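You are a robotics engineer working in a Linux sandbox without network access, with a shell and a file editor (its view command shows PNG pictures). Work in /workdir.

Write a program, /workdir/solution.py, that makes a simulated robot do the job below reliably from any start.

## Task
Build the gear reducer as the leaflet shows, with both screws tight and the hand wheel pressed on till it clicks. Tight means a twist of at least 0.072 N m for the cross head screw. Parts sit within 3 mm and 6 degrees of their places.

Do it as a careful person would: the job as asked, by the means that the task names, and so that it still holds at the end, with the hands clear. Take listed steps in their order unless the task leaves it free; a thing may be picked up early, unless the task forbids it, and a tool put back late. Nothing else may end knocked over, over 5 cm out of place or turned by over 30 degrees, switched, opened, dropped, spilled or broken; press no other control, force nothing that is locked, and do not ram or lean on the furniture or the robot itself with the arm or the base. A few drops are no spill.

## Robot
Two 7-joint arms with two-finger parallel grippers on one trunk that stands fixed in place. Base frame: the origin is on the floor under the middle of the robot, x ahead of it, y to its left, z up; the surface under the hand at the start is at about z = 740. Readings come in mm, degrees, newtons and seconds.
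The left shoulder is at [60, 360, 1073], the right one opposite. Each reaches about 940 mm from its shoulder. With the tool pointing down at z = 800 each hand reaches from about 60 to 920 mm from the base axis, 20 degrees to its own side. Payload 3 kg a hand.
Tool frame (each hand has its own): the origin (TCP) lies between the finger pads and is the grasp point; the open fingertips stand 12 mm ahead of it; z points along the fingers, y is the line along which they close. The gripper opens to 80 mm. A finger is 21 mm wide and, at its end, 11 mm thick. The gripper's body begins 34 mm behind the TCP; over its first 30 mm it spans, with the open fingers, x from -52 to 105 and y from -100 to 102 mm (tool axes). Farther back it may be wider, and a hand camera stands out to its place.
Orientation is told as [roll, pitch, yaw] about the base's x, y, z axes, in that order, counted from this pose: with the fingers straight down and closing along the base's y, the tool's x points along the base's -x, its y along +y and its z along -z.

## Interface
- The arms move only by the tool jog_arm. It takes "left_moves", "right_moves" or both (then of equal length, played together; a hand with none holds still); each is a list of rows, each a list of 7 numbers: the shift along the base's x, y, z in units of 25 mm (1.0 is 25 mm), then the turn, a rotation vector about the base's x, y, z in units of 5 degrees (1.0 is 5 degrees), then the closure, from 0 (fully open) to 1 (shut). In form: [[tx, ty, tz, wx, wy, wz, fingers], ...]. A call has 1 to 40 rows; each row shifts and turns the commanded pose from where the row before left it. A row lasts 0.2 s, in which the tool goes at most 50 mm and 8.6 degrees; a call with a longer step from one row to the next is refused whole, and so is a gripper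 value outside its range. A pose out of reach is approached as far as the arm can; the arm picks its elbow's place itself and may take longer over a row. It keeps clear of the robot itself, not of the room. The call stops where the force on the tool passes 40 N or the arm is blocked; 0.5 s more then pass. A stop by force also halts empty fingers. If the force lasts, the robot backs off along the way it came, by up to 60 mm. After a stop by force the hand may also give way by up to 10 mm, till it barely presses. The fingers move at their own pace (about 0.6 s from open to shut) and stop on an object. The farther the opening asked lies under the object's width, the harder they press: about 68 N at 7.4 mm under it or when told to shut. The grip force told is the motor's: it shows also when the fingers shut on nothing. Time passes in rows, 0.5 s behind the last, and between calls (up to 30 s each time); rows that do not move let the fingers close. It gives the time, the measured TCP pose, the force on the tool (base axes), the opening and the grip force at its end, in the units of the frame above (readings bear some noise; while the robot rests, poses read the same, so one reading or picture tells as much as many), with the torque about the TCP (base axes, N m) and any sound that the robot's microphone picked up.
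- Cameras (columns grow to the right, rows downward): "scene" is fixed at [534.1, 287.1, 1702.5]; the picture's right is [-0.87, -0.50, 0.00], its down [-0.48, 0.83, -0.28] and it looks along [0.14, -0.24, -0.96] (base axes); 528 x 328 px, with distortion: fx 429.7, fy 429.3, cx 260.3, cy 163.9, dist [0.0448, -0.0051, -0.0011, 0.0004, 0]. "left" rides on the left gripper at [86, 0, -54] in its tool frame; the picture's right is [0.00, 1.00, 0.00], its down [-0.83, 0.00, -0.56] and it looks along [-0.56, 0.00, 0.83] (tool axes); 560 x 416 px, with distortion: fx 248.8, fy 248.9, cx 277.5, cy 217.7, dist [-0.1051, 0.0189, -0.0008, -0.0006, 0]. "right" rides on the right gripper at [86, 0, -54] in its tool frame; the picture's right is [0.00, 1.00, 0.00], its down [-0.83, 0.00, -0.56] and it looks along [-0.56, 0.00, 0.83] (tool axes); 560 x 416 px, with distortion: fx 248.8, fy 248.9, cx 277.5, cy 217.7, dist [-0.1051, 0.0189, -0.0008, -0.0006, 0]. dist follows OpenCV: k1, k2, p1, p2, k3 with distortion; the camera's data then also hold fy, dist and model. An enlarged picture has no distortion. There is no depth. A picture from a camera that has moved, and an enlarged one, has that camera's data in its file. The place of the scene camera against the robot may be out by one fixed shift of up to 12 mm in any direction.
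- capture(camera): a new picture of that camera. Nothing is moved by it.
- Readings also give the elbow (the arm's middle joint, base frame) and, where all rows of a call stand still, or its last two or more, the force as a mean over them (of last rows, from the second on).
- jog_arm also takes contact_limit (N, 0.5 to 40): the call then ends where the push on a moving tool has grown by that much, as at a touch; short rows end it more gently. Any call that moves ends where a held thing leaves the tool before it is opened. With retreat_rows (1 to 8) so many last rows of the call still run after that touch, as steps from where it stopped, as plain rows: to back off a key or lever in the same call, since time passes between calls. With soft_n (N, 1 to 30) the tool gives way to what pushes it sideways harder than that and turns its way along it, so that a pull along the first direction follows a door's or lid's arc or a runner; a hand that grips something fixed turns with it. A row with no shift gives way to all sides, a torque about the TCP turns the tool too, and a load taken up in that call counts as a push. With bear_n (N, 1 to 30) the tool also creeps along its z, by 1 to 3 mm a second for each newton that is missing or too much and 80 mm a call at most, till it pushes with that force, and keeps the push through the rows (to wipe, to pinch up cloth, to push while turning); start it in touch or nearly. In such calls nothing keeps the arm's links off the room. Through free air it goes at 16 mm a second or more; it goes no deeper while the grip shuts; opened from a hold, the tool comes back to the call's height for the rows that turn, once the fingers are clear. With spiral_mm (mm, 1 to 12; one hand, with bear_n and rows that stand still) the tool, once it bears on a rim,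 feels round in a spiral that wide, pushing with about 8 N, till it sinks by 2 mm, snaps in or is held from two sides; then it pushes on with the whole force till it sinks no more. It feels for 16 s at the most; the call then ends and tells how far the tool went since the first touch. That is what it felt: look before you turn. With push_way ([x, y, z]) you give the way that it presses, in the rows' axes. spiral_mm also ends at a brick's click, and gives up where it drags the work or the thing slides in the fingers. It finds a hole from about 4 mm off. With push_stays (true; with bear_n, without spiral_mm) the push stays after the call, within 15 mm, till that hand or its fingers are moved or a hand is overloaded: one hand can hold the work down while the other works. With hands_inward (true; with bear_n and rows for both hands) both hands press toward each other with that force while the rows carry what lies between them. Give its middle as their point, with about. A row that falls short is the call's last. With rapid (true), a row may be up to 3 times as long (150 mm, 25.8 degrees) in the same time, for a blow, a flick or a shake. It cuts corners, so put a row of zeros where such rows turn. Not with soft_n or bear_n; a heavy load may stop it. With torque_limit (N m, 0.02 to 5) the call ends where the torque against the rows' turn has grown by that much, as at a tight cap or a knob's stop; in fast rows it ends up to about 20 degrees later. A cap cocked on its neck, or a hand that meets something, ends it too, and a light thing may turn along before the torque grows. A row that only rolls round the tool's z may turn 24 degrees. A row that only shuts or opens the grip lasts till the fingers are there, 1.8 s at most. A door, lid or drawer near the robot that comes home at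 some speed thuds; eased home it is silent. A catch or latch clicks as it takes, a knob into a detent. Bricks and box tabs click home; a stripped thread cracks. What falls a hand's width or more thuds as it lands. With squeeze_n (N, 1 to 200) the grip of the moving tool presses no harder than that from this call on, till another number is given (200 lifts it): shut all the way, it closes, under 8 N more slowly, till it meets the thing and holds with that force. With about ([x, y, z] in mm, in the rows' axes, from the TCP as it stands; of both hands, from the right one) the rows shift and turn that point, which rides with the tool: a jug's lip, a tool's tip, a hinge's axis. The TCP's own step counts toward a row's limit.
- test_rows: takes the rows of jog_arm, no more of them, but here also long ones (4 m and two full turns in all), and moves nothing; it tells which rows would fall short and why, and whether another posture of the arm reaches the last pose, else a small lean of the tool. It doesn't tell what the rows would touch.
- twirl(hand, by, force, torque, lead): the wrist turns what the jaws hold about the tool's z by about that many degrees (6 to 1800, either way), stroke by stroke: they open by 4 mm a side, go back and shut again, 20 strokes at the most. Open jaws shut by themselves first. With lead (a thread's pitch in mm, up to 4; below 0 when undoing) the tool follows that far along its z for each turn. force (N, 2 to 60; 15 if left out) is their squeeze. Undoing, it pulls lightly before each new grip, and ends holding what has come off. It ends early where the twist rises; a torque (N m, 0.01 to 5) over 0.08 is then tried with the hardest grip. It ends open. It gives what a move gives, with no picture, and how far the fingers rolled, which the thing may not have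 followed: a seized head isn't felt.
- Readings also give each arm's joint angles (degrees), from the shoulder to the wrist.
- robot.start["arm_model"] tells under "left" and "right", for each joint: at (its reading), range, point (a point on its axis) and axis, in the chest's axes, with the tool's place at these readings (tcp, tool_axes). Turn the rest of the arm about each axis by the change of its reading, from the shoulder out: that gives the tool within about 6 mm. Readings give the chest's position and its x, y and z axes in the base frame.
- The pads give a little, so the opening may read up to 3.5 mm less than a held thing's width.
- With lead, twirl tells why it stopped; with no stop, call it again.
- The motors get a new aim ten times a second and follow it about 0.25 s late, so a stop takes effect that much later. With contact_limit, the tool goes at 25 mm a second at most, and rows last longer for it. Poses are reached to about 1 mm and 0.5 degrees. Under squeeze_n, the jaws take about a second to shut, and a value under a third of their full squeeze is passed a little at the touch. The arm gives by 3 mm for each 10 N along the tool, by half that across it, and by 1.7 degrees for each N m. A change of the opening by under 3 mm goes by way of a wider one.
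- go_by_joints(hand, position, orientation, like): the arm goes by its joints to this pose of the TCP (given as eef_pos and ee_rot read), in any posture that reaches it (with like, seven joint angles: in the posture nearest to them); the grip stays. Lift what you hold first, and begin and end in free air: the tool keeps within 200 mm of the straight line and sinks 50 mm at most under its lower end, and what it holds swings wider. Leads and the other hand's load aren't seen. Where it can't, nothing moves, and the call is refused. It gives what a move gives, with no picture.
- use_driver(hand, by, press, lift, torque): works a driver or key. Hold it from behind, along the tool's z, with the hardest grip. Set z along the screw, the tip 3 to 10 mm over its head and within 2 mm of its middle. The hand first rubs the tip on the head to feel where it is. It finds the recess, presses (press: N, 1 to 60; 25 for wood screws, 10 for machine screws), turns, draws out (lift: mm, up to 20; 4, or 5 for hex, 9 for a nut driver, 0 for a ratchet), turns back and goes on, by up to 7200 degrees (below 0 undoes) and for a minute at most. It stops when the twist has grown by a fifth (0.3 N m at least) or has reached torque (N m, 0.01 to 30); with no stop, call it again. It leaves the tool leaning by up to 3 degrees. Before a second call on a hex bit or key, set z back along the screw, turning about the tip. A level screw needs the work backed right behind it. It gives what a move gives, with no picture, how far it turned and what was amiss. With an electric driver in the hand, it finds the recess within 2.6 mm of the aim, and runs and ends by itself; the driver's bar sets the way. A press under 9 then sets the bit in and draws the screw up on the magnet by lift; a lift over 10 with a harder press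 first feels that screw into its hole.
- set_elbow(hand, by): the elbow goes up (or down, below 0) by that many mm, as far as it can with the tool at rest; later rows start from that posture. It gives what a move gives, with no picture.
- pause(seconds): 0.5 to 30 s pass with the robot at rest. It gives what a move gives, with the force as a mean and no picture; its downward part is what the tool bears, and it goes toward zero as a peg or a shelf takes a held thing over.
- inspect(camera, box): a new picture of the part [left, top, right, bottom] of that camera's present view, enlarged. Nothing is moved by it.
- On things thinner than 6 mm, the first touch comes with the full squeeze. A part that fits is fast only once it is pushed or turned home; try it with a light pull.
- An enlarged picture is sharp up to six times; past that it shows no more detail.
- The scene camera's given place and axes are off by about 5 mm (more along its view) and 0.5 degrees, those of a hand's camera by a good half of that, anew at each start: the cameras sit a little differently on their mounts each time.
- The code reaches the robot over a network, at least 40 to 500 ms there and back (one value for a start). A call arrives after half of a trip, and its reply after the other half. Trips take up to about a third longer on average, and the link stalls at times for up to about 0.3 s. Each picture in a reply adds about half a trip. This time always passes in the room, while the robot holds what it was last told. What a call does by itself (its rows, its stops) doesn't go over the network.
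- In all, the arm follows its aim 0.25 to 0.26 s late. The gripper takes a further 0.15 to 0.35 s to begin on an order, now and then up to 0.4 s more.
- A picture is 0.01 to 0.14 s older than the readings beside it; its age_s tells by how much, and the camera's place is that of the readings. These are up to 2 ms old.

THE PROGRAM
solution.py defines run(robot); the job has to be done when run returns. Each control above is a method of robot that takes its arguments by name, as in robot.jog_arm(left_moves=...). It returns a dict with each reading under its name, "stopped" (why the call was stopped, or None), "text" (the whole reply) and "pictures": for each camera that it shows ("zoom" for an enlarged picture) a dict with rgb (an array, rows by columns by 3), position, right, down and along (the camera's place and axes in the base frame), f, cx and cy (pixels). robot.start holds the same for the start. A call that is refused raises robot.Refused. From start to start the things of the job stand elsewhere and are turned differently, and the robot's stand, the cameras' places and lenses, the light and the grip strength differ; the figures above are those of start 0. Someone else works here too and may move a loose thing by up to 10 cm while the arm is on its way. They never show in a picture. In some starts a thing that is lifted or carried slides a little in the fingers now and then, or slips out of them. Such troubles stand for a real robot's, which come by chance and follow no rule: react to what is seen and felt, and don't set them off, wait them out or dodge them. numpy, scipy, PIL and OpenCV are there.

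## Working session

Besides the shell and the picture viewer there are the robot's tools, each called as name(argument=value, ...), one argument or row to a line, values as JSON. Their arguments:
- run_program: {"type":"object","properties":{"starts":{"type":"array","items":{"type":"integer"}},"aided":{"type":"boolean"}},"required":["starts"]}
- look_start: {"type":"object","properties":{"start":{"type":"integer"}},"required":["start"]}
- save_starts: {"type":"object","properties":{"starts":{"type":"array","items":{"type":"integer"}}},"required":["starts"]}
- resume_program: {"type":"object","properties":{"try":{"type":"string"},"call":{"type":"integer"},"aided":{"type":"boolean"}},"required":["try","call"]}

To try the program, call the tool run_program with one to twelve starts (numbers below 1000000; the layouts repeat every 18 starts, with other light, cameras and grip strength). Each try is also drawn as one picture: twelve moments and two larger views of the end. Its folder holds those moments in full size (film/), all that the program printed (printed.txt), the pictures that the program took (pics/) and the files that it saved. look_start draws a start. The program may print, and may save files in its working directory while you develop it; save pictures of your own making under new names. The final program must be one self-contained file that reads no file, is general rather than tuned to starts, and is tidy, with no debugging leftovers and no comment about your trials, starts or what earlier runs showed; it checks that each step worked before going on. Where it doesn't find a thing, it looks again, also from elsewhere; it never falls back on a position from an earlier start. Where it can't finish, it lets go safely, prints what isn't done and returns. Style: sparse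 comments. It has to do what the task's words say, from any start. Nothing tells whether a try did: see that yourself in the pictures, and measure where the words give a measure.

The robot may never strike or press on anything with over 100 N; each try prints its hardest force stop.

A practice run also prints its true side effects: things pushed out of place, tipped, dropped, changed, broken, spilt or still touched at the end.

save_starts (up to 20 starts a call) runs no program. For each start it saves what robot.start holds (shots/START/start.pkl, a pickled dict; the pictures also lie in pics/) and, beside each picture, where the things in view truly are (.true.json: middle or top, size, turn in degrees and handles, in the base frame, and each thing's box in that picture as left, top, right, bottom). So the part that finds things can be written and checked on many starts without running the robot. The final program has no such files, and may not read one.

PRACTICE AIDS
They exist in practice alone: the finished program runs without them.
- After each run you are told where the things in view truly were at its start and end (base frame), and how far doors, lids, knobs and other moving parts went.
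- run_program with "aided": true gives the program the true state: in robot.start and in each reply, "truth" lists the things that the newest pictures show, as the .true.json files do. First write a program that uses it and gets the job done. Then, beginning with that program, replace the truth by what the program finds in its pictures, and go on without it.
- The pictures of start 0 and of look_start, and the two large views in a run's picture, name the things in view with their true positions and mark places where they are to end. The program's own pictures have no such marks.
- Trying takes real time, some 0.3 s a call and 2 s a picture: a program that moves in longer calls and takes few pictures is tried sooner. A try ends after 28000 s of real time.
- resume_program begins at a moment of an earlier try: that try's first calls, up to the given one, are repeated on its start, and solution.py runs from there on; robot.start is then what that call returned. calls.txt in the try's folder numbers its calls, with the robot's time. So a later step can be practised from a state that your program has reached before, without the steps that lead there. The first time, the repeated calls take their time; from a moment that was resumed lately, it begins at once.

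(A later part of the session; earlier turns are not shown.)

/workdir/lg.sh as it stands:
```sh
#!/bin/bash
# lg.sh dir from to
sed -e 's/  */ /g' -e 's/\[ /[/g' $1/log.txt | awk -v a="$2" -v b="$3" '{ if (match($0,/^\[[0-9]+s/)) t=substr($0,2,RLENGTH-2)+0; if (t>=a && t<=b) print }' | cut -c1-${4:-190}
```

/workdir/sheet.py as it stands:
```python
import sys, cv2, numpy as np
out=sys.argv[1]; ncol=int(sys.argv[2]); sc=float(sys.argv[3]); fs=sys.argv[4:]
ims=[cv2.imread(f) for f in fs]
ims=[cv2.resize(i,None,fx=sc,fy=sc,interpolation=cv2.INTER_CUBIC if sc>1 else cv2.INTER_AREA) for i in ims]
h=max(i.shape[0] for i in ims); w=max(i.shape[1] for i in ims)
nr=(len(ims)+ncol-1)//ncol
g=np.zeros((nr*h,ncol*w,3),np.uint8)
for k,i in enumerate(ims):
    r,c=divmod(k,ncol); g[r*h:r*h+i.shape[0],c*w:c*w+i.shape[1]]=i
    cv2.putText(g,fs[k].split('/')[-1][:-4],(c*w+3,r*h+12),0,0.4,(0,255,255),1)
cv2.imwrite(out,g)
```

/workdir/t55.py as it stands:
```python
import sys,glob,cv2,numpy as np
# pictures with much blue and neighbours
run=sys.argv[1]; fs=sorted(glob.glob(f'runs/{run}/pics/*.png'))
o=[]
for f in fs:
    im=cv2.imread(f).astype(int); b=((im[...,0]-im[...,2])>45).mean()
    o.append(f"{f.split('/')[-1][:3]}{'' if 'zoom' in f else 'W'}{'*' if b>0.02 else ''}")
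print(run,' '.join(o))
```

```bash
cd /workdir && ls && wc -l src/*.py && ./lg.sh runs/043_start400 930 1000 200 | head -60
```

```text
__pycache__
build.sh
cache
cases.py
clean.py
clean_v1.py
clean_v2.py
dev.py
dv.py
ed1.py
ed2.py
edit.py
ex.py
exp.py
exp0.py
exp1.py
exp2.py
exp3.py
exp4.py
exp5.py
exp6.py
exp_head.py
exp_tail.py
he.pkl
lg.sh
lib0.py
log.txt
o0.txt
o1.txt
o2.txt
o30.txt
old_solution.py
oracle.pkl
oracle.py
ov.py
pics
rep50.py
runs
sheet.py
shots
solution.py
src
src_bak1
src_bak2
src_bak3
src_bak4
src_bak5
src_bak6
src_bak7
src_bak8
start0
strip.py
sv.py
t1.py
t10.py
t11.py
t12.py
t13.py
t14.py
t15.py
t16.py
t17.py
t18.py
t19.py
t2.py
t20.py
t21.py
t22.py
t23.py
t24.py
t25.py
t26.py
t27.py
t27a.py
t28.py
t29.py
t3.py
t30.py
t31.py
t32.py
t33.py
t34.py
t35.py
t36.py
t37.py
t38.py
t39.py
t4.py
t40.py
t41.py
t42.py
t43.py
t44.py
t45.py
t46.py
t47.py
t48.py
t5.py
t50.py
t51.py
t52.py
t53.py
t54.py
t55.py
t56.py
t6.py
t7.py
t8.py
t9.py
tab.py
   463 src/a_geom.py
   251 src/b_parts.py
   200 src/c_arm.py
   329 src/d_cell.py
   488 src/e_find.py
   406 src/f_job.py
  2137 total
[932s #385] n114 in hand screw 0.92 [0.77 0.06 -1.13 -0.71 -0.67 -0.01]
[932s #386] n115 base 0.80 [1.74 1.22 -0.16 0.59 -1.02 -0.61]
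[938s #388] bear 5 [0.61 -0.2 -1.74 -0.13 -0.39 -0.05] [0.6 -0.1 4.8]
[940s #390] n116 in hand screw 1.00 [4.97 -6.61 8.37 0.35 41.6 -0.14]
[940s #390] landed [-15.25 -3.63 -4.82 7.13 41.12 -0.34]
!!!!! Trying again: the screw did not go home.
[952s #393] n117 in hand screw 0.57 [0.14 2.4 8.05 0.84 5.29 -0.81]
!!!!! Trying again: the screw does not sit in the fingers as it should.
[960s #395] n118 in hand screw 0.62 [-1.18 -0.17 -2.61 -1.1 1.45 0.97]
!!!!! Trying again: the screw does not sit in the fingers as it should.
[960s #396] n119 in hand screw 0.52 [1.6 -0.09 -1.48 -1.32 -0.45 1.13]
[960s #396] set down 10.62 [661.8 323.39 741.99] 72.00
!!!!! Trying again: the screw can't be brought home with this hold.
[998s #403] suspect screw 0.62 0.98 0.65 1.00 [664.12 298.35 742.25]
[998s #403] suspect screw 2.51 1.43 0.00 1.00 [673.56 59.38 742.25]
[998s #403] suspect screw 2.35 1.43 0.00 1.00 [701.7 130.58 742.25]
[998s #403] suspect screw 3.16 0.26 1.00 0.00 [689.1 -3.32 742.25]
[998s #403] suspect screw 2.10 0.60 0.98 0.00 [697.9 105.38 742.25]
[998s #403] suspect screw 1.69 1.11 0.99 0.00 [721.01 104.98 742.25]
```

```bash
cd /workdir && python3 strip.py && cp solution.py clean_v3.py && wc -l solution.py && python3 -m py_compile solution.py && cat src/f_job.py
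```

```text
unused in lines {'hollow', 'eye'}
unused in lines {'hollow', 'eye'}
2109 lines
2108 solution.py


# ---------------------------------------------------------------- the job

PROOF_TORQUE = 0.16
SCREW_OPENING = 18


class Job:
    def __init__(self, robot):
        self.cell = Cell(robot)
        self.eyes = Eyes(self.cell)
        self.base = self.cell.base
        # A picture that makes no sense may end in a numerical error.
        self.mishaps = (Trouble, robot.Refused, np.linalg.LinAlgError)

    def steps(self):
        """The leaflet's steps, as (name, action, its arguments)."""
        *parts, wheel = kit = self.cell.kit
        one, other = self.cell.every(SCREW)
        return [("finding the parts", self.prepare),
                *[(f"making room for the {part.kind.name}", self.make_room, part) for part in kit
                  if part.kind not in (BUSH, SCREW, *SHAFTS)],
                *[(f"fitting the {part.kind.name}", self.build_in, part) for part in parts],
                ("starting the first screw", self.start_screw, one),
                ("tightening the second screw", self.tighten, other),
                ("tightening the first screw", self.tighten, one),
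                ("pressing on the hand wheel", self.build_in, wheel)]

    def persist(self, action, *arguments):
        """Repeats an action after each mishap, from the state in which that left things, while there is hope."""
        told = []
        while True:
            try:
                return action(*arguments)
            except self.mishaps as trouble:
                told.append(str(trouble))
                self.take_losses()
                if len(told) == 14 or told[-5:].count(str(trouble)) == 5:
                    raise
                print(f"Trying again: {trouble}.")

    def take_losses(self):
        """Notes where a part has slipped out, and opens the fingers there: they may have shut on something else."""
        for arm in self.cell.arms:
            if arm.part is not None and not arm.loaded:
                arm.part.last_seen = arm.pose @ inv(arm.hold)
                self.let_go(arm, None)

    def prepare(self):
        for arm in self.cell.arms:
            if not arm.calibrate():
                arm.go(frame([600, 300 * arm.side, 1000], tool_turn(0, 10)))
                arm.calibrate()
        self.eyes.survey(list(self.cell.parts), least=3)

    def make_room(self, part):
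        """Shifts the part now if the gear train, once it stands, would bar the hand from it."""
        self.eyes.find(part)
        if self.cell.holding(part) or (not part.handy and self.cell.plan(part, foresee=True)[0] > 25):
            self.shift(part)

    def build_in(self, part):
        self.eyes.find(part)
        if part.known and self.fell_home(part):
            return
        arm = self.cell.holding(part) or self.fetch(part)
        self.let_go(arm, self.insert(arm), self.base)
        lift = self.eyes.lift_of(arm, part, part.seat.entry)
        show_truth(self.cell, "reducer base", *[n for n, k in NAMES.items() if k is part.kind], last=part)
        if lift is None or lift > 2.5:
            part.forget()
            raise Trouble(f"the {part.kind.name} is not seen in its place")
        if part.kind in SHAFTS:
            self.eyes.gauge(arm, part, range(-30, 30, 3))

    def fell_home(self, part):
        """Whether a part that was lost has turned up in its seat; it then stays there."""
        local = inv(self.base.pose) @ part.pose
        off = local[:3, 3] - part.seat.place
        if norm(off[:2]) > 3 or off[2] > 2.5 or lean_of(local) > 8 or (part.kind is BRIDGE and abs(yaw_of(local)) > 6):
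            return False
        part.local, part.host = frame(part.seat.place, yaw_of(local)), self.base
        return True

    # ------------------------------------------------------------ taking up and setting down

    def fetch(self, part):
        """Takes the part up; till a hold suits both ends of its way, it is set down handier and more upright."""
        for _ in range(6):
            upright = lean_of(part.pose) < 2
            limit = np.inf if part.kind.rests[0] or (upright and part.handy) else 25
            if (upright or part.kind not in GEARS) and self.cell.plan(part)[0] < limit:
                return self.pick(part)
            self.shift(part)
            self.eyes.find(part)
        raise Trouble(f"no hold brings the {part.kind.name} to its place")

    def shift(self, part):
        def effort(arm):
            cost, _, hold, grip = self.cell.plan(part, True, [arm])
            landings = [] if hold is None else self.cell.landings(arm, part, hold, grip, part.middle)
            return cost + landings[0][0] if landings else np.inf

        if self.cell.holding(part):
            return self.set_down(self.cell.holding(part))
        cost, arm = min(((effort(arm), arm) for arm in self.cell.arms), key=first)
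        if cost < np.inf:
            return self.set_down(self.pick(part, True, [arm]))
        self.draw_out(part)

    def draw_out(self, part):
        """Gets a part that no hold fits out of its corner."""
        arm, tool, opening, shift = self.cell.way_out(part)
        note("draw out", part.kind.name, arm.name, tool[:3, 3], tool_heading(tool), tool_lean(tool), opening, shift)
        part.failures.append(tool)
        arm.closure = 1 - opening / 80
        self.cell.travel(arm, raised(tool, 45))
        before = part.middle
        self.eyes.locate(arm, part)
        tool = shifted(tool, (part.middle - before) * [1, 1, 0])
        arm.go(raised(tool, 12), pace=15)
        part.pose = shifted(part.pose, shift)
        part.forget()
        try:
            if arm.touch(12 if opening else 18, 3, 3) and arm.pose[2, 3] > tool[2, 3] + 4:
                raise Trouble(f"the hand met something on its way to the {part.kind.name}")
            if opening:
                arm.shut(20)
                self.cell.fly(arm, shifted(tool, shift + 6 * UP))
                arm.touch(9, 3, 3)
                arm.open_to(opening)
            else:
                arm.follow(arm.line(arm.pose, shifted(arm.pose, shift * [1, 1, 0]), 4), bear_n=3, push_way=[0, 0, -1])
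            note("drawn", arm.pose[:3, 3], arm.opening, arm.reading("force"))
        finally:
            arm.move(raised(arm.pose, 6), raised(arm.pose, 40), pace=15)

    def pick(self, part, rough=False, arms=None):
        cell, kind = self.cell, part.kind
        for closely in (False, True):
            _, arm, hold, grip = cell.plan(part, rough, arms)
            if arm is None:
                raise Trouble(f"no hold fits the {kind.name} as it lies")
            arms, tool = [arm], part.pose @ hold
            # The hold counts as failed till the fingers have the part.
            part.failures.append(tool)
            arm.closure = 1 - (grip.width + 10) / 80
            cell.travel(arm, raised(tool, 45))
            if not closely:
                part.failures.pop()
                self.eyes.locate(arm, part)
        note("pick", kind.name, arm.name, tool_heading(tool), tool_lean(tool), arm.spare_reach(tool), carry(inv(hold), grip.point), grip.point[2], lean_of(part.pose))
        arm.go(raised(tool, 16), pace=20)
        gap = lowest(tool, hand_boxes(grip.width + 10)) - TABLE
        if arm.touch(16 + (gap + 1.5) * (gap < 1.5), 5, 3):
            arm.move(raised(arm.pose, 0.6))
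        if arm.pose[2, 3] > tool[2, 3] + 3.5:
            arm.move(raised(arm.pose, 30), pace=10)
            raise Trouble(f"the hand met something on its way to the {kind.name}")
        arm.shut(25)
        note("touched", arm.opening, arm.reading("grasp_force"), arm.reading("force"))
        arm.shut(200)
        note("gripped", arm.opening, arm.reading("grasp_force"), arm.reading("force"), arm.pose[2, 3] - tool[2, 3])
        part.forget()
        if not -4.5 < arm.opening - grip.width < 3:
            arm.open_to(max(arm.opening, grip.width) + 8)
            arm.move(raised(arm.pose, 30), pace=10)
            raise Trouble(f"the fingers missed the {kind.name}")
        part.failures.pop()
        arm.part, arm.hold, arm.grip, arm.tries = part, hold, grip, 0
        arm.go(raised(arm.pose, 22), pace=10)
        return arm

    def set_down(self, arm):
        cell, part = self.cell, arm.part

        def outlook(landing):
            cost, pose = landing[0], settled(part.kind, landing[1], 25)
            ahead = cell.plan(part, pose=pose, foresee=True)[0]
            return cost + (ahead if ahead < 40 else min(ahead, 40 + min(cell.plan(part, True, pose=pose)[0], 200)))

        self.eyes.in_hand(arm)
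        landings = cell.landings(arm, part, arm.hold, arm.grip, arm.pose[:3, 3])
        if not landings:
            raise Trouble(f"there is no room to set the {part.kind.name} down")
        cost, goal = min(landings[:4], key=outlook)
        note("set down", cost, goal[:3, 3], lean_of(goal))
        part.failures.append(goal @ arm.hold)
        cell.travel(arm, raised(goal @ arm.hold, 8))
        part.failures.pop()
        self.lower(arm)

    def lower(self, arm):
        """Lets the held part down where it is, till something bears it."""
        part = arm.part
        for _ in range(8):
            if arm.bear(3) > 1.5:
                break
        self.let_go(arm, arm.pose @ inv(arm.hold))
        if lean_of(part.pose) < 10 and part.kind.rests[0] == 0:
            part.pose = frame([*part.middle[:2], TABLE], yaw_of(part.pose))
        else:
            part.forget()
        part.handy = True

    def let_go(self, arm, local, host=None):
        part = arm.part
        arm.open_to(arm.grip.width + 6)
        part.local, part.host, arm.part = local, host, None
        arm.move(raised(arm.pose, 6), raised(arm.pose, 45), pace=15)

    # ------------------------------------------------------------ putting in

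    def insert(self, arm):
        """Brings the held part home; gives its pose on the base."""
        cell, eyes, base, part = self.cell, self.eyes, self.base, arm.part
        kind, seat = part.kind, part.seat
        choices = [seat.local @ frame(turn=turn) for turn in seat.turns]
        goals = [raised(base.pose @ local, seat.drop + 2) for local in choices]
        costs = cell.awkwardness(arm, part, arm.hold, arm.grip, goals)
        arm.tries += 1
        if costs.min() == np.inf or arm.tries > 3:
            self.set_down(arm)
            raise Trouble(f"the {kind.name} can't be brought home with this hold")
        local = choices[np.argmin(costs)]
        part.failures.append(base.pose @ local @ arm.hold)
        # From straight over the base, the bridge would hide it.
        hovers = [raised(base.pose @ frame([0, aside, 0]) @ local @ arm.hold, seat.entry + 10)
                  for aside in ((50, -50) if kind is BRIDGE else [0])]
        cell.travel(arm, max(hovers, key=arm.spare_reach))
        planned = arm.hold
        if not eyes.in_hand(arm) or norm(difference(arm.hold, planned)[3:]) > 18:
            raise Trouble(f"the {kind.name} does not sit in the fingers as it should")
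        eyes.sight(arm, seat.place + min(seat.entry, 20) * UP * (kind is not BRIDGE), size=max(100, 0.9 * kind.size))
        if seat.mesh:
            eyes.gauge(arm, seat.mesh[0], np.arange(-6, 6.1, 1.5))
        goal = base.pose @ local @ arm.hold
        if kind is BRIDGE:
            arm.go(raised(goal, seat.entry + 10), pace=15)
        arm.go(raised(goal, seat.entry + 1.5), pace=4)
        if seat.mesh and self.sink(arm, goal, seat.entry, 16):
            arm.move(arm.pose @ inv(arm.hold) @ frame(turn=self.mesh_swing(local, *seat.mesh)) @ arm.hold, pace=4)
        if kind is WHEEL:
            home = self.click(arm, goal)
        else:
            home = self.sink(arm, raised(goal, seat.drop), seat.entry - seat.drop)
        arm.bear(1.5, 5)
        if home and kind is not WHEEL:
            home = eyes.in_hand(arm, 0.7)
        landed = inv(base.pose) @ arm.pose @ inv(arm.hold)
        note("landed", difference(landed, local))
        if not home or (kind is not WHEEL and (landed[2, 3] > local[2, 3] + seat.drop + 4.5 or lean_of(landed) > 15)):
            arm.move(raised(arm.pose, 8), pace=4)
            raise Trouble(f"the {kind.name} did not go home")
        return frame(seat.place, yaw_of(local if kind is BRIDGE else landed))

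    @staticmethod
    def mesh_swing(local, mate, mate_teeth, own_teeth):
        """How far a gear has to turn so that its teeth stand over the gaps of its mate."""
        way = np.degrees(np.arctan2(*(local - mate.local)[1::-1, 3]))
        shares = [(heading - yaw_of(pose)) * count / 360 - phase for heading, pose, (count, phase)
                  in ((way, mate.local, mate_teeth), (way + 180, local, own_teeth))]
        return wrap(sum(shares) - 0.5, 1) * 360 / own_teeth[0]

    def sink(self, arm, goal, rim, stop=0.0):
        """Lets the part slide down under a light push, past the rim to its seat or to that height over it."""
        def short():
            return arm.pose[2, 3] - goal[2, 3] - stop

        def glide():
            if stop:
                arm.move(raised(arm.pose, -short()), pace=4, contact_limit=6, soft_n=1)
            return stop and short() < 2

        if glide():
            return True
        for push, wiggle in ((5, 0), (6, 70), (10, 70)):
            for _ in range(6):
                rows = 8 if stop else 8 + int(max(0, short()) / 3)
                felt = arm.bear(push, rows, wiggle / max(arm.part.kind.radius, 14))
                note("bear", push, difference(arm.pose, goal), arm.reading("force"))
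                if felt > 0.6 * push or (stop and short() < 10):
                    break
            if push == 5 and short() + stop > rim - max(3.5, rim / 5):
                arm.bear(8, spiral=3)
                note("spiral", difference(arm.pose, goal), arm.reading("force"))
                continue
            if short() < 2.2 or (felt < 0.6 * push and glide()):
                break
        return short() < 3.2

    def click(self, arm, goal):
        """Presses the hand wheel on till it is heard to snap."""
        arm.heard = ""
        if self.sink(arm, raised(goal, 5), arm.part.seat.entry - 5):
            for push in (12, 20, 30):
                if "snap" in arm.heard or "click" in arm.heard:
                    break
                arm.bear(push)
                note("press", push, arm.heard, difference(arm.pose, goal), arm.reading("force"))
        return "snap" in arm.heard or "click" in arm.heard

    # ------------------------------------------------------------ the screws

    def start_screw(self, screw):
        """Turns a screw part of the way in, so that it holds the bridge but does not clamp it yet."""
        if self.turn_screw(screw, 900)[1] > 2.4:
            raise Trouble("the screw does not take its thread")

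    def tighten(self, screw):
        tight, lift = self.turn_screw(screw, 2300)
        if not tight or lift > 1.4:
            raise Trouble("the screw is not tight")

    def turn_screw(self, screw, most):
        """Turns a screw with the fingers; tells whether it took the torque, and how high it still stands."""
        cell, base = self.cell, self.base
        if screw.host is not base:
            self.build_in(screw)
        self.eyes.find(screw)
        screw.local = frame(screw.seat.place - 3 * UP)
        arm = cell.handier(screw.middle)
        long, short = self.sweep(arm, screw, (240, 210, 180)), self.sweep(arm, screw, [60])
        arm.closure = 1 - SCREW_OPENING / 80
        cell.travel(arm, frame(screw.middle + 46 * UP, tool_turn(long[0])))
        self.eyes.sight(arm, carry(screw.local, 12 * UP), [screw])
        firm, proofs, turned = False, 0, 0
        try:
            while proofs < 2 and turned < most:
                heading, angle = short if firm else long
                screw.failures.append(frame(screw.middle + 25 * UP, tool_turn(heading)))
                arm.go(screw.failures[-1], pace=15)
                stopped = self.stroke(arm, angle, firm)
                screw.failures.pop()
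                proofs, turned = proofs + 1 if stopped and firm else 0, turned + angle
                firm = stopped or turned > 1900
        finally:
            arm.open_to(SCREW_OPENING)
            arm.move(raised(arm.pose, 6), raised(arm.pose, 28), pace=15)
            lift = self.eyes.lift_of(arm, screw, 6)
            show_truth(self.cell, "reducer base", "cross head screw", last=screw)
            if lift is None:
                screw.forget()
                raise Trouble("the screw is not seen in its place")
        return proofs == 2, lift

    def sweep(self, arm, screw, angles):
        """A (heading, angle) for a stroke; at its ends the fingers open across the bridge, clear of the input shaft."""
        middle, across = arm.bearing(screw.pose) - 47 * arm.side, yaw_of(self.base.pose)

        def cost(option):
            heading, angle = option
            askew = np.abs(wrap(np.array([heading, heading - angle]) - across, 180)).max()
            doubt = screw.doubt(frame(screw.middle + 25 * UP, tool_turn(heading)))
            return max(askew, 42) + askew / 20 + doubt - angle / 10 + abs(heading - angle / 2 - middle) / 50

        return min(((middle + lead, angle) for angle in angles for lead in range(angle - 130, 131, 5)), key=cost)

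    @staticmethod
    def stroke(arm, angle, firm):
        """Turns the screw with a light hold or a firm one; tells whether the twist stopped it."""
        rise, squeeze, step, torque = (0.9, 60, 3, PROOF_TORQUE) if firm else (1.8, 35, 8, 0.13)
        # The fingertips feel for the bridge and rise off it, lest their rubbing pass for a tight screw.
        if not arm.touch(15, 3, 2):
            raise Trouble("the fingers do not find the bridge")
        arm.move(raised(arm.pose, rise))
        arm.shut(squeeze)
        note("screw grip", arm.opening, arm.reading("force"), arm.reading("eef_pos"), arm.reading("ee_rot"), arm.twist(arm.pose))
        if not 5 < arm.opening < 11 or norm(arm.reading("force")) > 15:
            raise Trouble("the fingers have no proper hold of the screw")
        if not firm:
            arm.move(raised(arm.pose, -0.5))
        heading, before = tool_heading(arm.pose), arm.reading("force")  # dev
        arm.swivel(-angle, step, torque_limit=torque)
        note("stroke", "firm" if firm else "long", arm.opening, wrap(heading - tool_heading(arm.pose) - 120) + 120, arm.reading("torque"), arm.reading("force"), before)
        stopped = "torque" in (arm.reply["stopped"] or "")
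        arm.open_to(SCREW_OPENING)
        arm.move(raised(arm.pose, 8))
        return stopped

    def finish(self):
        """Sets down whatever is held, and takes both hands away from the work."""
        for arm in self.cell.arms:
            for action in (self.set_down, self.lower, self.cell.park):
                try:
                    if arm.loaded or action == self.cell.park:
                        action(arm)
                except self.mishaps as trouble:
                    print(f"While clearing away: {trouble}.")
                    self.take_losses()


def run(robot):
    job = Job(robot)
    steps = job.steps()
    try:
        while steps:
            note("=====", steps[0][0])
            job.persist(*steps[0][1:])
            steps.pop(0)
        print("The reducer is built.")
    except job.mishaps as trouble:
        print(f"Stopped, since {trouble}. Not done: {', '.join(step[0] for step in steps)}.")
    finally:
        job.finish()
```

```bash
cd /workdir && ./lg.sh runs/043_start400 860 1100 200 | grep -v suspect | head -80
```

```text
[863s #347] n102 in hand bridge 0.95 [0.33 -0.07 -1.06 0.35 -0.02 0.11]
[863s #348] n103 base 0.74 [-0.49 -0.62 0.07 -0.26 0.06 -0.28]
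[872s #351] bear 5 [0.25 -0.21 -0.5 -0.11 -0.35 -0.19] [1.6 -0.6 3.7]
[874s #353] n104 in hand bridge 0.93 [0.05 0.02 0.03 0. 0.07 -0.07]
[874s #353] landed [0.16 -0.01 -1.53 0.14 0.05 -0.13]
[878s #356] n105 base 0.73 [0.83 -0.77 -0.37 -0.13 -0.86 0.23]
[878s #356] n106 lift bridge 0.89 0.00 [-0.39 0.37 0.04 0.14 0.11 -0.34]
 truth reducer base [707.0, 32.0, 769.0] foot/top [740.0, 799.0] yaw -88.0 tilt 0
 truth bearing bridge [705.0, 31.0, 803.0] foot/top [799.0, 807.0] yaw -88.0 tilt 0
[878s #356] ===== fitting the screw
[884s #358] n107 locate screw 0.88 [-0.84 -1.64 -0.1 0.12 0.1 0. ]
[886s #359] pick screw left -69.82 [0. 0. 0.] 34.12 [0. 0. 7.5] 14.00 0.00
[892s #362] touched 8.20 24.2 [0. -0.7 -0.6]
[893s #363] gripped 8.20 24.4 [1.2 0.3 0.1] -0.20
[898s #366] n108 in hand screw 0.93 [0.75 0.06 -0.97 0.27 -0.65 0. ]
[898s #367] n109 base 0.79 [0.69 0.65 0.9 -0.16 -0.69 -0.15]
[905s #369] bear 5 [1.79 -1.48 -1.64 -0.35 -0.04 0.13] [0.5 -1.1 2.4]
[907s #370] bear 5 [1.89 -1.38 -1.74 -0.36 0.26 0.04] [1.7 -0.3 3.3]
[909s #372] n110 in hand screw 0.94 [0.65 0.02 0.24 -0.36 0.41 -0. ]
[909s #372] landed [0.82 1.7 -0.38 -0.01 0.06 0.04]
[912s #375] n111 base 0.81 [1.92 -0.9 0.99 -0.52 -0.72 0.21]
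[912s #375] n112 lift screw 0.75 0.00 [0.23 -0.1 -0.49 0.75 0.62 0.13]
 truth reducer base [706.0, 32.0, 769.0] foot/top [740.0, 799.0] yaw -88.0 tilt 0
 truth cross head screw [703.0, 112.0, 806.0] foot/top [798.0, 814.0] yaw -98.0 tilt 0
[912s #375] ===== fitting the screw
[918s #377] n113 locate screw 0.87 [0.11 -2.78 0.01 0.12 0.07 0.02]
[919s #378] pick screw left -79.80 [0. 0. 0.] 19.71 [0. 0. 7.5] 14.00 0.00
[925s #381] touched 8.10 27.7 [0.1 -0.7 0.2]
[926s #382] gripped 8.10 28.3 [0.3 0.3 -0.5] 0.02
[932s #385] n114 in hand screw 0.92 [0.77 0.06 -1.13 -0.71 -0.67 -0.01]
[932s #386] n115 base 0.80 [1.74 1.22 -0.16 0.59 -1.02 -0.61]
[938s #388] bear 5 [0.61 -0.2 -1.74 -0.13 -0.39 -0.05] [0.6 -0.1 4.8]
[940s #390] n116 in hand screw 1.00 [4.97 -6.61 8.37 0.35 41.6 -0.14]
[940s #390] landed [-15.25 -3.63 -4.82 7.13 41.12 -0.34]
!!!!! Trying again: the screw did not go home.
[952s #393] n117 in hand screw 0.57 [0.14 2.4 8.05 0.84 5.29 -0.81]
!!!!! Trying again: the screw does not sit in the fingers as it should.
[960s #395] n118 in hand screw 0.62 [-1.18 -0.17 -2.61 -1.1 1.45 0.97]
!!!!! Trying again: the screw does not sit in the fingers as it should.
[960s #396] n119 in hand screw 0.52 [1.6 -0.09 -1.48 -1.32 -0.45 1.13]
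[960s #396] set down 10.62 [661.8 323.39 741.99] 72.00
!!!!! Trying again: the screw can't be brought home with this hold.
[1003s #407] loose screw [(0.6, array([666., 302., 744.]), 80), (0.54, array([666., 301., 744.]), 80)]
[1003s #407] made out screw [(1.25, 0.36, 174)]
[1003s #407] n120 examine 7 screw 0.60 [665.62 301.85 743.74] 80.00
[1003s #407] n121 examine 7 screw 0.60 [665.62 301.85 743.74] 80.00
 truth [([664.0, 301.0, 743.0], -158.0, 78)]
[1025s #411] loose screw [(0.58, array([665., 301., 744.]), 80), (0.52, array([665., 300., 744.]), 80)]
[1025s #411] made out screw [(1.31, 0.36, 99), (1.23, 0.34, 76), (0.81, 0.29, 11)]
[1025s #411] n122 examine 8 screw 0.58 [665.12 301.35 743.74] 80.00
[1025s #411] n123 examine 8 screw 0.58 [665.12 301.35 743.74] 80.00
 truth [([664.0, 301.0, 743.0], -158.0, 78)]
[1041s #413] glinting 0.62
[1041s #413] n124 locate screw 1.00 [2.07 -0.51 0. 0. 0. -12. ]
[1046s #414] pick screw left -114.00 [7.31 -3.25 0. ] 197.30 [6. 0. 10.5] 14.00 80.00
 <jog_arm #416> stopped in row 7 (left hand): the force on the tool changed by as much as was asked; the commanded pose now lies on the row's line, as far along as the tool got
 at [660.2, 288.5, 752.9] [-0.2, 7.8, -113.9] F [-0.6, 0.4, 0.7] T [-0.01, 0.01, 0.01] 19.1
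[1053s #418] touched 8.10 21.4 [0.8 -0.7 -0.3]
[1054s #419] gripped 8.10 21.1 [0.5 0. 1.2] -0.84
[1064s #422] n125 in hand screw 0.86 [-1.52 0.11 -0.05 1.95 -1.79 -6.54]
[1064s #423] n126 base 0.70 [0.7 0.41 0.66 0.02 -0.39 0.43]
[1070s #425] bear 5 [-1.26 -1.14 -0.93 -0.1 -0.18 -0. ] [1. -0.8 5. ]
[1072s #427] n127 in hand screw 0.96 [0.09 -0. 0.76 0.53 8.27 0.17]
[1072s #427] landed [0.74 -2.17 0.59 -8.15 0.07 0.51]
[1076s #430] n128 base 0.72 [-1.38 -1.05 -0.7 -0.09 -0.28 -0.22]
[1076s #430] n129 lift screw 0.80 0.00 [0.02 0.03 0.01 -0.2 -0.28 -0.02]
 truth reducer base [706.0, 31.0, 769.0] foot/top [740.0, 799.0] yaw -88.0 tilt 0
 truth cross head screw [709.0, -48.0, 806.0] foot/top [798.0, 814.0] yaw -11.0 tilt 0
[1076s #430] ===== starting the first screw
[1082s #432] n130 base 0.65 [1.39 0.83 -1.08 -0.15 -0.19 0.04]
 <jog_arm #434> stopped in row 6 (left hand): the force on the tool changed by as much as was asked; the commanded pose now lies on the row's line, as far along as the tool got
 at [703.2, 112.4, 818.6] [0.1, -0.1, 61.7] F [0.1, 0.1, 0.6] T [-0.01, 0.01, 0.0] 18.0
[1090s #436] screw grip 7.70 [0.1 0.1 1.5] [703.4 110.8 821. ] [0.1 -0.1 61.7] 82.84
[1096s #438] stroke long 7.70 180.00 [-0.02 0.03 0. ] [-0.6 -2.7 -0.5] [-0.1 0.4 0.8]
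 <jog_arm #442> stopped in row 7 (left hand): the force on the tool changed by as much as was asked; the commanded pose now lies on the row's line, as far along as the tool got
 at [702.8, 111.7, 819.5] [0.1, 0.1, 61.6] F [0.6, 0.3, 0.2] T [-0.02, 0.02, 0.03] 17.8
```

```bash
cd /workdir && for s in 400 405 411; do ./lg.sh runs/043_start$s 0 3000 200 | grep -E "touched|gripped" | head -14; echo; done; cat src/c_arm.py
```

```text
[77s #39] touched 19.10 19.9 [1. 1.3 0.2]
[79s #40] gripped 18.50 68.3 [-0.7 -0.5 0.4] 0.08
[110s #58] touched 19.00 20.4 [-0.4 -0.2 -0.2]
[112s #59] gripped 18.30 58.1 [-0.1 -0.3 0.8] 0.18
[140s #76] touched 19.10 20.5 [0.1 0.4 0.9]
[142s #77] gripped 18.60 68.4 [-0.1 0. -0.3] 0.24
[175s #94] touched 9.00 41.9 [-0.1 0. 0.2]
[176s #95] gripped 8.80 67.9 [0.7 0.1 0.2] -0.35
[273s #130] touched 10.20 25.6 [0.4 -0.3 0.2]
[275s #131] gripped 9.60 62.8 [0.4 1.1 -0.7] -0.41
[362s #155] touched 10.00 33.1 [0.4 0.1 -0.7]
[364s #156] gripped 9.80 64.6 [-0.1 0.4 -0.6] -0.03
[400s #174] touched 9.20 25.9 [0.5 -0.2 -0.2]
[402s #175] gripped 9.20 25.3 [-0.2 -0.3 -0.7] -0.60

[67s #35] touched 18.80 22.5 [0.6 -0.4 0.3]
[69s #36] gripped 18.20 64.1 [-0.2 0. 0.4] -0.20
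[132s #56] touched 18.80 23.3 [1. -0.2 0.5]
[134s #57] gripped 18.40 64.6 [0.1 0. -0.5] 0.05
[169s #75] touched 18.70 22.7 [-0.8 -0.6 0.7]
[171s #76] gripped 18.20 64.0 [-0.4 0.2 0. ] -0.08
[208s #93] touched 8.60 36.7 [-0.1 0.1 2.1]
[210s #94] gripped 8.60 36.3 [0. 0.1 2.4] -0.06
[446s #156] touched 9.90 31.5 [-0.6 0.8 0.4]
[448s #157] gripped 9.40 61.1 [0.2 -0.5 0.3] 0.23
[528s #181] touched 10.00 31.6 [-0.7 1. 0.4]
[530s #182] gripped 9.80 60.6 [0. 1.1 -0.8] 0.77
[576s #200] touched 9.00 37.1 [-0.3 0.6 -0.5]
[577s #201] gripped 9.00 36.3 [0.2 -0.3 0.2] -0.20

[88s #31] touched 26.30 20.7 [-0.4 0.6 0.3]
[90s #32] gripped 25.70 64.7 [0.3 -0.4 0.4] 0.25
[119s #44] touched 18.90 20.8 [0.7 -0.1 0.6]
[121s #45] gripped 18.40 57.5 [-0.1 -0.5 0.2] -0.34
[153s #62] touched 18.90 20.5 [-0.4 -0.8 0.4]
[155s #63] gripped 18.50 68.5 [0.2 0.3 -0.3] -0.05
[212s #80] touched 18.90 21.1 [0.6 -0.2 0.1]
[214s #81] gripped 18.50 58.2 [-0.5 -0.3 0.1] 0.11
[248s #98] touched 8.60 42.7 [0. 0.1 -0.5]
[250s #99] gripped 8.60 43.2 [-0.9 -0.6 0.4] 0.68
[286s #117] touched 9.00 23.7 [-0.6 0.9 0. ]
[288s #118] gripped 9.00 24.5 [-0.4 -0.5 -0.3] -0.22
[323s #136] touched 9.40 22.5 [-0.8 1.1 0.3]
[325s #137] gripped 8.90 67.7 [-0.3 -0.2 -0.5] -0.13



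def tool_turn(yaw, pitch=0.0, roll=0.0):
    return Rotation.from_euler("xyz", [roll, pitch, yaw], degrees=True).as_matrix() @ DOWNWARD


def tool_heading(pose):
    return np.degrees(np.arctan2(-pose[..., 1, 0] - pose[..., 0, 1], pose[..., 1, 1] - pose[..., 0, 0]))


def tool_lean(pose):
    """The rotation vector that follows a tool's heading."""
    lean = np.array([pose[1, 2], -pose[0, 2], 0])
    return unit(lean) * np.degrees(np.arctan2(norm(lean), -pose[2, 2]))


def wrist_clear(pose):
    return pose[..., 2, 3] - WRIST * pose[..., 2, 2] > TABLE + 112


class Arm:
    def __init__(self, robot, name):
        self.robot, self.name, self.side = robot, name, 1 if name == "left" else -1
        self.shoulder = np.array([60.0, 360.0 * self.side, 1073.0])
        self.reply = robot.start
        self.lens = robot.start["pictures"][name]
        self.pose, self.samples = self.measured(), 1
        self.closure = 0.0
        self.mount = MOUNT
        self.heard = ""
        self.part = self.hold = self.grip = None
        self.tries = 0

    def reading(self, what):
        return np.array(self.reply[f"{self.name}_{what}"], float)

    def measured(self):
        roll, pitch, yaw = self.reading("ee_rot")
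        return frame(self.reading("eef_pos"), tool_turn(yaw, pitch, roll))

    @property
    def opening(self):
        return float(self.reading("opening"))

    @property
    def loaded(self):
        return self.part is not None and self.opening > min(0.6 * self.grip.width, 13)

    def bearing(self, pose):
        return np.degrees(np.arctan2(pose[..., 1, 3] - self.shoulder[1], pose[..., 0, 3] - self.shoulder[0]))

    def twist(self, pose):
        """About what the last joint would read at that pose."""
        return wrap(self.side * (tool_heading(pose) - self.bearing(pose)) + 45) - 45

    def wrist(self, pose):
        """Where the forearm ends: behind the hand, and off its axis toward the shoulder."""
        axis = pose[..., :3, 2]
        behind = pose[..., :3, 3] - WRIST * axis
        return behind + 88 * unit(np.cross(np.cross(axis, self.shoulder - behind), axis))

    def spare_reach(self, pose):
        return 719 - np.linalg.norm(self.wrist(pose) - self.shoulder, axis=-1)

    def strain(self, pose, tall=None):
        """How awkward poses are for the arm, with a tree of tall things' points to keep its forearm from;
        without end for those that it can't take."""
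        spare, wound, wrist = self.spare_reach(pose), np.abs(self.twist(pose) + 47), self.wrist(pose)
        room = wrist[..., 2] - TABLE + 15
        for along in (0, 60, 120) if tall else ():
            forearm = wrist + along * unit(self.shoulder - wrist)
            room = np.minimum(room, tall.query(forearm, distance_upper_bound=125)[0])
        possible = (np.minimum(spare, self.spare_reach(raised(pose, 70))) > 3) & (wound < 147) & (room > 95)
        cost = np.maximum(0, 20 - spare) / 5 + np.maximum(0, wound - 100) / 30 + np.maximum(0, 120 - room) / 2
        return np.where(possible & wrist_clear(pose), cost, np.inf)

    def take_reply(self, reply, goal=None):
        """Readings are noisy, so the told pose is kept and drawn slowly toward them while they agree."""
        self.reply = reply
        self.heard += str(reply.get("heard") or "")
        measured = self.measured()
        if goal is not None and not reply["stopped"]:
            off = difference(measured, goal)
            load = norm(self.reading("force"))
            if norm(off[:3]) < 4 + 2.5 / self.samples + 0.35 * load and norm(off[3:]) < 1.5 + 0.1 * load:
                if load < 2 and norm(difference(goal, self.pose)) > 3:
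                    self.samples = min(self.samples + 1, 8)
                    goal = nudged(goal, off / self.samples)
                self.pose = goal
                return True
        self.pose, self.samples = measured, 1
        return False

    def follow(self, poses, **options):
        """Runs through the poses, one a row; tells whether the last was reached."""
        for i in range(0, len(poses), 40):
            chain = [self.pose, *poses[i:i + 40]]
            rows = [[*map(float, difference(b, a) / [25, 25, 25, 5, 5, 5]), float(self.closure)]
                    for a, b in zip(chain, chain[1:])]
            if not self.take_reply(self.robot.jog_arm(**{f"{self.name}_moves": rows}, **options), chain[-1]):
                return False
        return True

    def line(self, start, goal, pace=35.0, ease=True):
        """Poses along a straight line; the wrist turns the way that its range allows."""
        yaw_a, lean_a, lean_b = tool_heading(start), tool_lean(start), tool_lean(goal)
        swing = self.side * (self.twist(goal) - self.twist(start)) + self.bearing(goal) - self.bearing(start)
        shift = goal[:3, 3] - start[:3, 3]
        rows = max(norm(shift) / pace, (abs(swing) + norm(lean_b - lean_a)) / min(7.5, pace / 2))
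        speed = np.ones(max(1, int(np.ceil(rows))))
        if ease and rows > 0.6:
            speed = np.r_[0.4, speed, 0.4]
        return [frame(start[:3, 3] + s * shift, rot(lean_a + s * (lean_b - lean_a)) @ tool_turn(yaw_a + s * swing))
                for s in np.cumsum(speed) / speed.sum()]

    def move(self, *goals, pace=35.0, **options):
        poses = [self.pose]
        for goal in goals:
            poses += self.line(poses[-1], goal, pace, ease="contact_limit" not in options)
        return self.follow(poses[1:], **options)

    def go(self, *goals, pace=35.0):
        """A move through free air."""
        before = [self.pose, *goals][-2]
        arrived = self.move(*goals, pace=pace)
        if not (arrived or self.reply["stopped"]) and norm(difference(self.pose, goals[-1])) < 15:
            arrived = self.move(goals[-1], pace=pace)
        if self.part is not None and not self.loaded:
            raise Trouble(f"the {self.part.kind.name} slipped out of the fingers")
        if norm(self.reading("force")) > 4.5 and norm(self.rest()) > 4.5:
            self.follow(self.line(self.pose, before, 8)[:4])
            raise Trouble(f"the {self.name} hand met something")
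        if not arrived:
            raise Trouble(f"the {self.name} hand did not get where it was sent")

    def rest(self, rows=3):
        self.follow([self.pose] * rows)
        return self.reading("force")

    def touch(self, depth, force, pace):
        """Goes straight down by that much at the most; tells whether something was met."""
        goal = raised(self.pose, -depth)
        if self.move(goal, pace=pace, contact_limit=force):
            return False
        self.pose = raised(goal, self.pose[2, 3] - goal[2, 3])
        return True

    def bear(self, force, rows=8, wiggle=0.0, spiral=0):
        """Presses straight down with that force and gives way to the sides; the held part may be wiggled."""
        part = self.pose @ inv(self.hold)
        turns = wiggle * np.sin(np.arange(1, rows + 1) * 4 * np.pi / rows)
        self.follow([part @ frame(turn=turn) @ self.hold for turn in turns], bear_n=force, push_way=[0, 0, -1],
                    **{"spiral_mm": spiral} if spiral else {"soft_n": 1})
        self.take_reply(self.reply)
        if not self.loaded:
            raise Trouble(f"the {self.part.kind.name} slipped out of the fingers")
        return self.reading("force")[2]

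    def open_to(self, width):
        self.closure = float(np.clip(1 - width / 80, 0, 1))
        for _ in range(3):
            self.follow([self.pose] * 3)
            if self.opening > width - 2:
                break

    def shut(self, force):
        self.closure = 1.0
        self.follow([self.pose] * 6, squeeze_n=force)

    def swivel(self, angle, step, **options):
        """Turns the hand about the upright through its TCP."""
        turns = np.linspace(0, angle, int(abs(angle) / step) + 2)[1:]
        return self.follow([nudged(self.pose, np.array([0, 0, 0, 0, 0, turn])) for turn in turns], **options)

    def look(self, point=None, size=None, pose=None):
        """A picture of this hand's camera; enlarged so that size mm round the point fill it."""
        camera = (self.pose if pose is None else pose) @ self.mount
        if point is None:
            return View(self.robot.capture(camera=self.name)["pictures"][self.name], camera)
        lens = self.lens
        x, y, depth = carry(inv(camera), point)
        squared = (x * x + y * y) / depth ** 2
        scale = lens["f"] / depth * (1 + lens["dist"][0] * squared + lens["dist"][1] * squared ** 2)
        full = np.array(lens["rgb"].shape[1::-1])
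        half = np.clip(size * scale / full[1], 1 / 6.5, 1) * full / 2
        middle = np.clip([lens["cx"] + scale * x, lens["cy"] + scale * y], half, full - half)
        box = [int(v) for v in np.rint(np.r_[middle - half, middle + half])]
        return View(self.robot.inspect(camera=self.name, box=box)["pictures"]["zoom"], camera)

    def calibrate(self):
        """Finds how the camera sits on the hand from a picture of the fingers."""
        self.open_to(48)
        self.rest(6)
        view, edges = self.look([0, 0, -8], 75, np.eye(4)), finger_edges(48)
        guesses = [frame(self.mount[:3, 2] * depth) for depth in range(-18, 19, 3)]
        found = fit([view], edges, search(view, edges, guesses, 8, level=False)[0][1], [5, 5, 5, 0.2, 0.2, 0.2])
        note("calibrate", self.name, found.support, difference(found.pose, np.eye(4)), view=view, items=[(edges, found.pose)])
        if found.support > 0.75:
            self.mount = inv(found.pose) @ self.mount
        return found.support > 0.75
```

```bash
cd /workdir && python3 t55.py runs/043_start400 | sed -n 1,400p | grep -E "n11[3-9]|11[3-9]" | head; ls runs/043_start400 | head -20; ls runs/043_start400/pics | wc -l
```

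```text
calls.txt
exams.pkl
film
film.png
log.txt
n000.jpg
n001.jpg
n002.jpg
n003.jpg
n004.jpg
n005.jpg
n006.jpg
n007.jpg
n008.jpg
n009.jpg
n010.jpg
n011.jpg
n012.jpg
n013.jpg
n014.jpg
290
```

```bash
cd /workdir && python3 sheet.py /tmp/s1.png 3 0.8 runs/043_start400/n114.jpg runs/043_start400/n116.jpg runs/043_start400/n117.jpg runs/043_start400/n118.jpg runs/043_start400/n119.jpg runs/043_start400/n110.jpg; grep -n -E "^ *(38[0-9]|39[0-3])" runs/043_start400/calls.txt | cut -c1-260; cat exp3.py | head -60
```

```text
380:380 917.7 s inspect
381:381 918.9 s jog_arm
382:382 920.3 s jog_arm
383:383 922.1 s jog_arm
384:384 924.7 s jog_arm
385:385 926.5 s jog_arm
386:386 928.1 s jog_arm
387:387 932.2 s jog_arm
388:388 932.3 s inspect
389:389 932.8 s inspect
390:390 935.6 s jog_arm
391:391 938.2 s jog_arm
392:392 939.8 s jog_arm
393:393 939.9 s inspect
_run0 = _run
def _run(robot):
    seed = int(abs(robot.start["right_eef_pos"][0] * 1000 + robot.start["left_eef_pos"][1] * 37)) % 100003
    rng = np.random.default_rng(seed + SALT)
    for i in rng.choice(14, NDROPS, replace=False, p=np.array([1, .7, .7, 1, 1, 1, 1, 1, 1, 1, 1, 1, 1, 1]) / 13.4):
        DROPS[int(i)] = int(rng.integers(4, 40))
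    print("drops", DROPS)
    _run0(robot)
SALT, NDROPS = 1, 4
```

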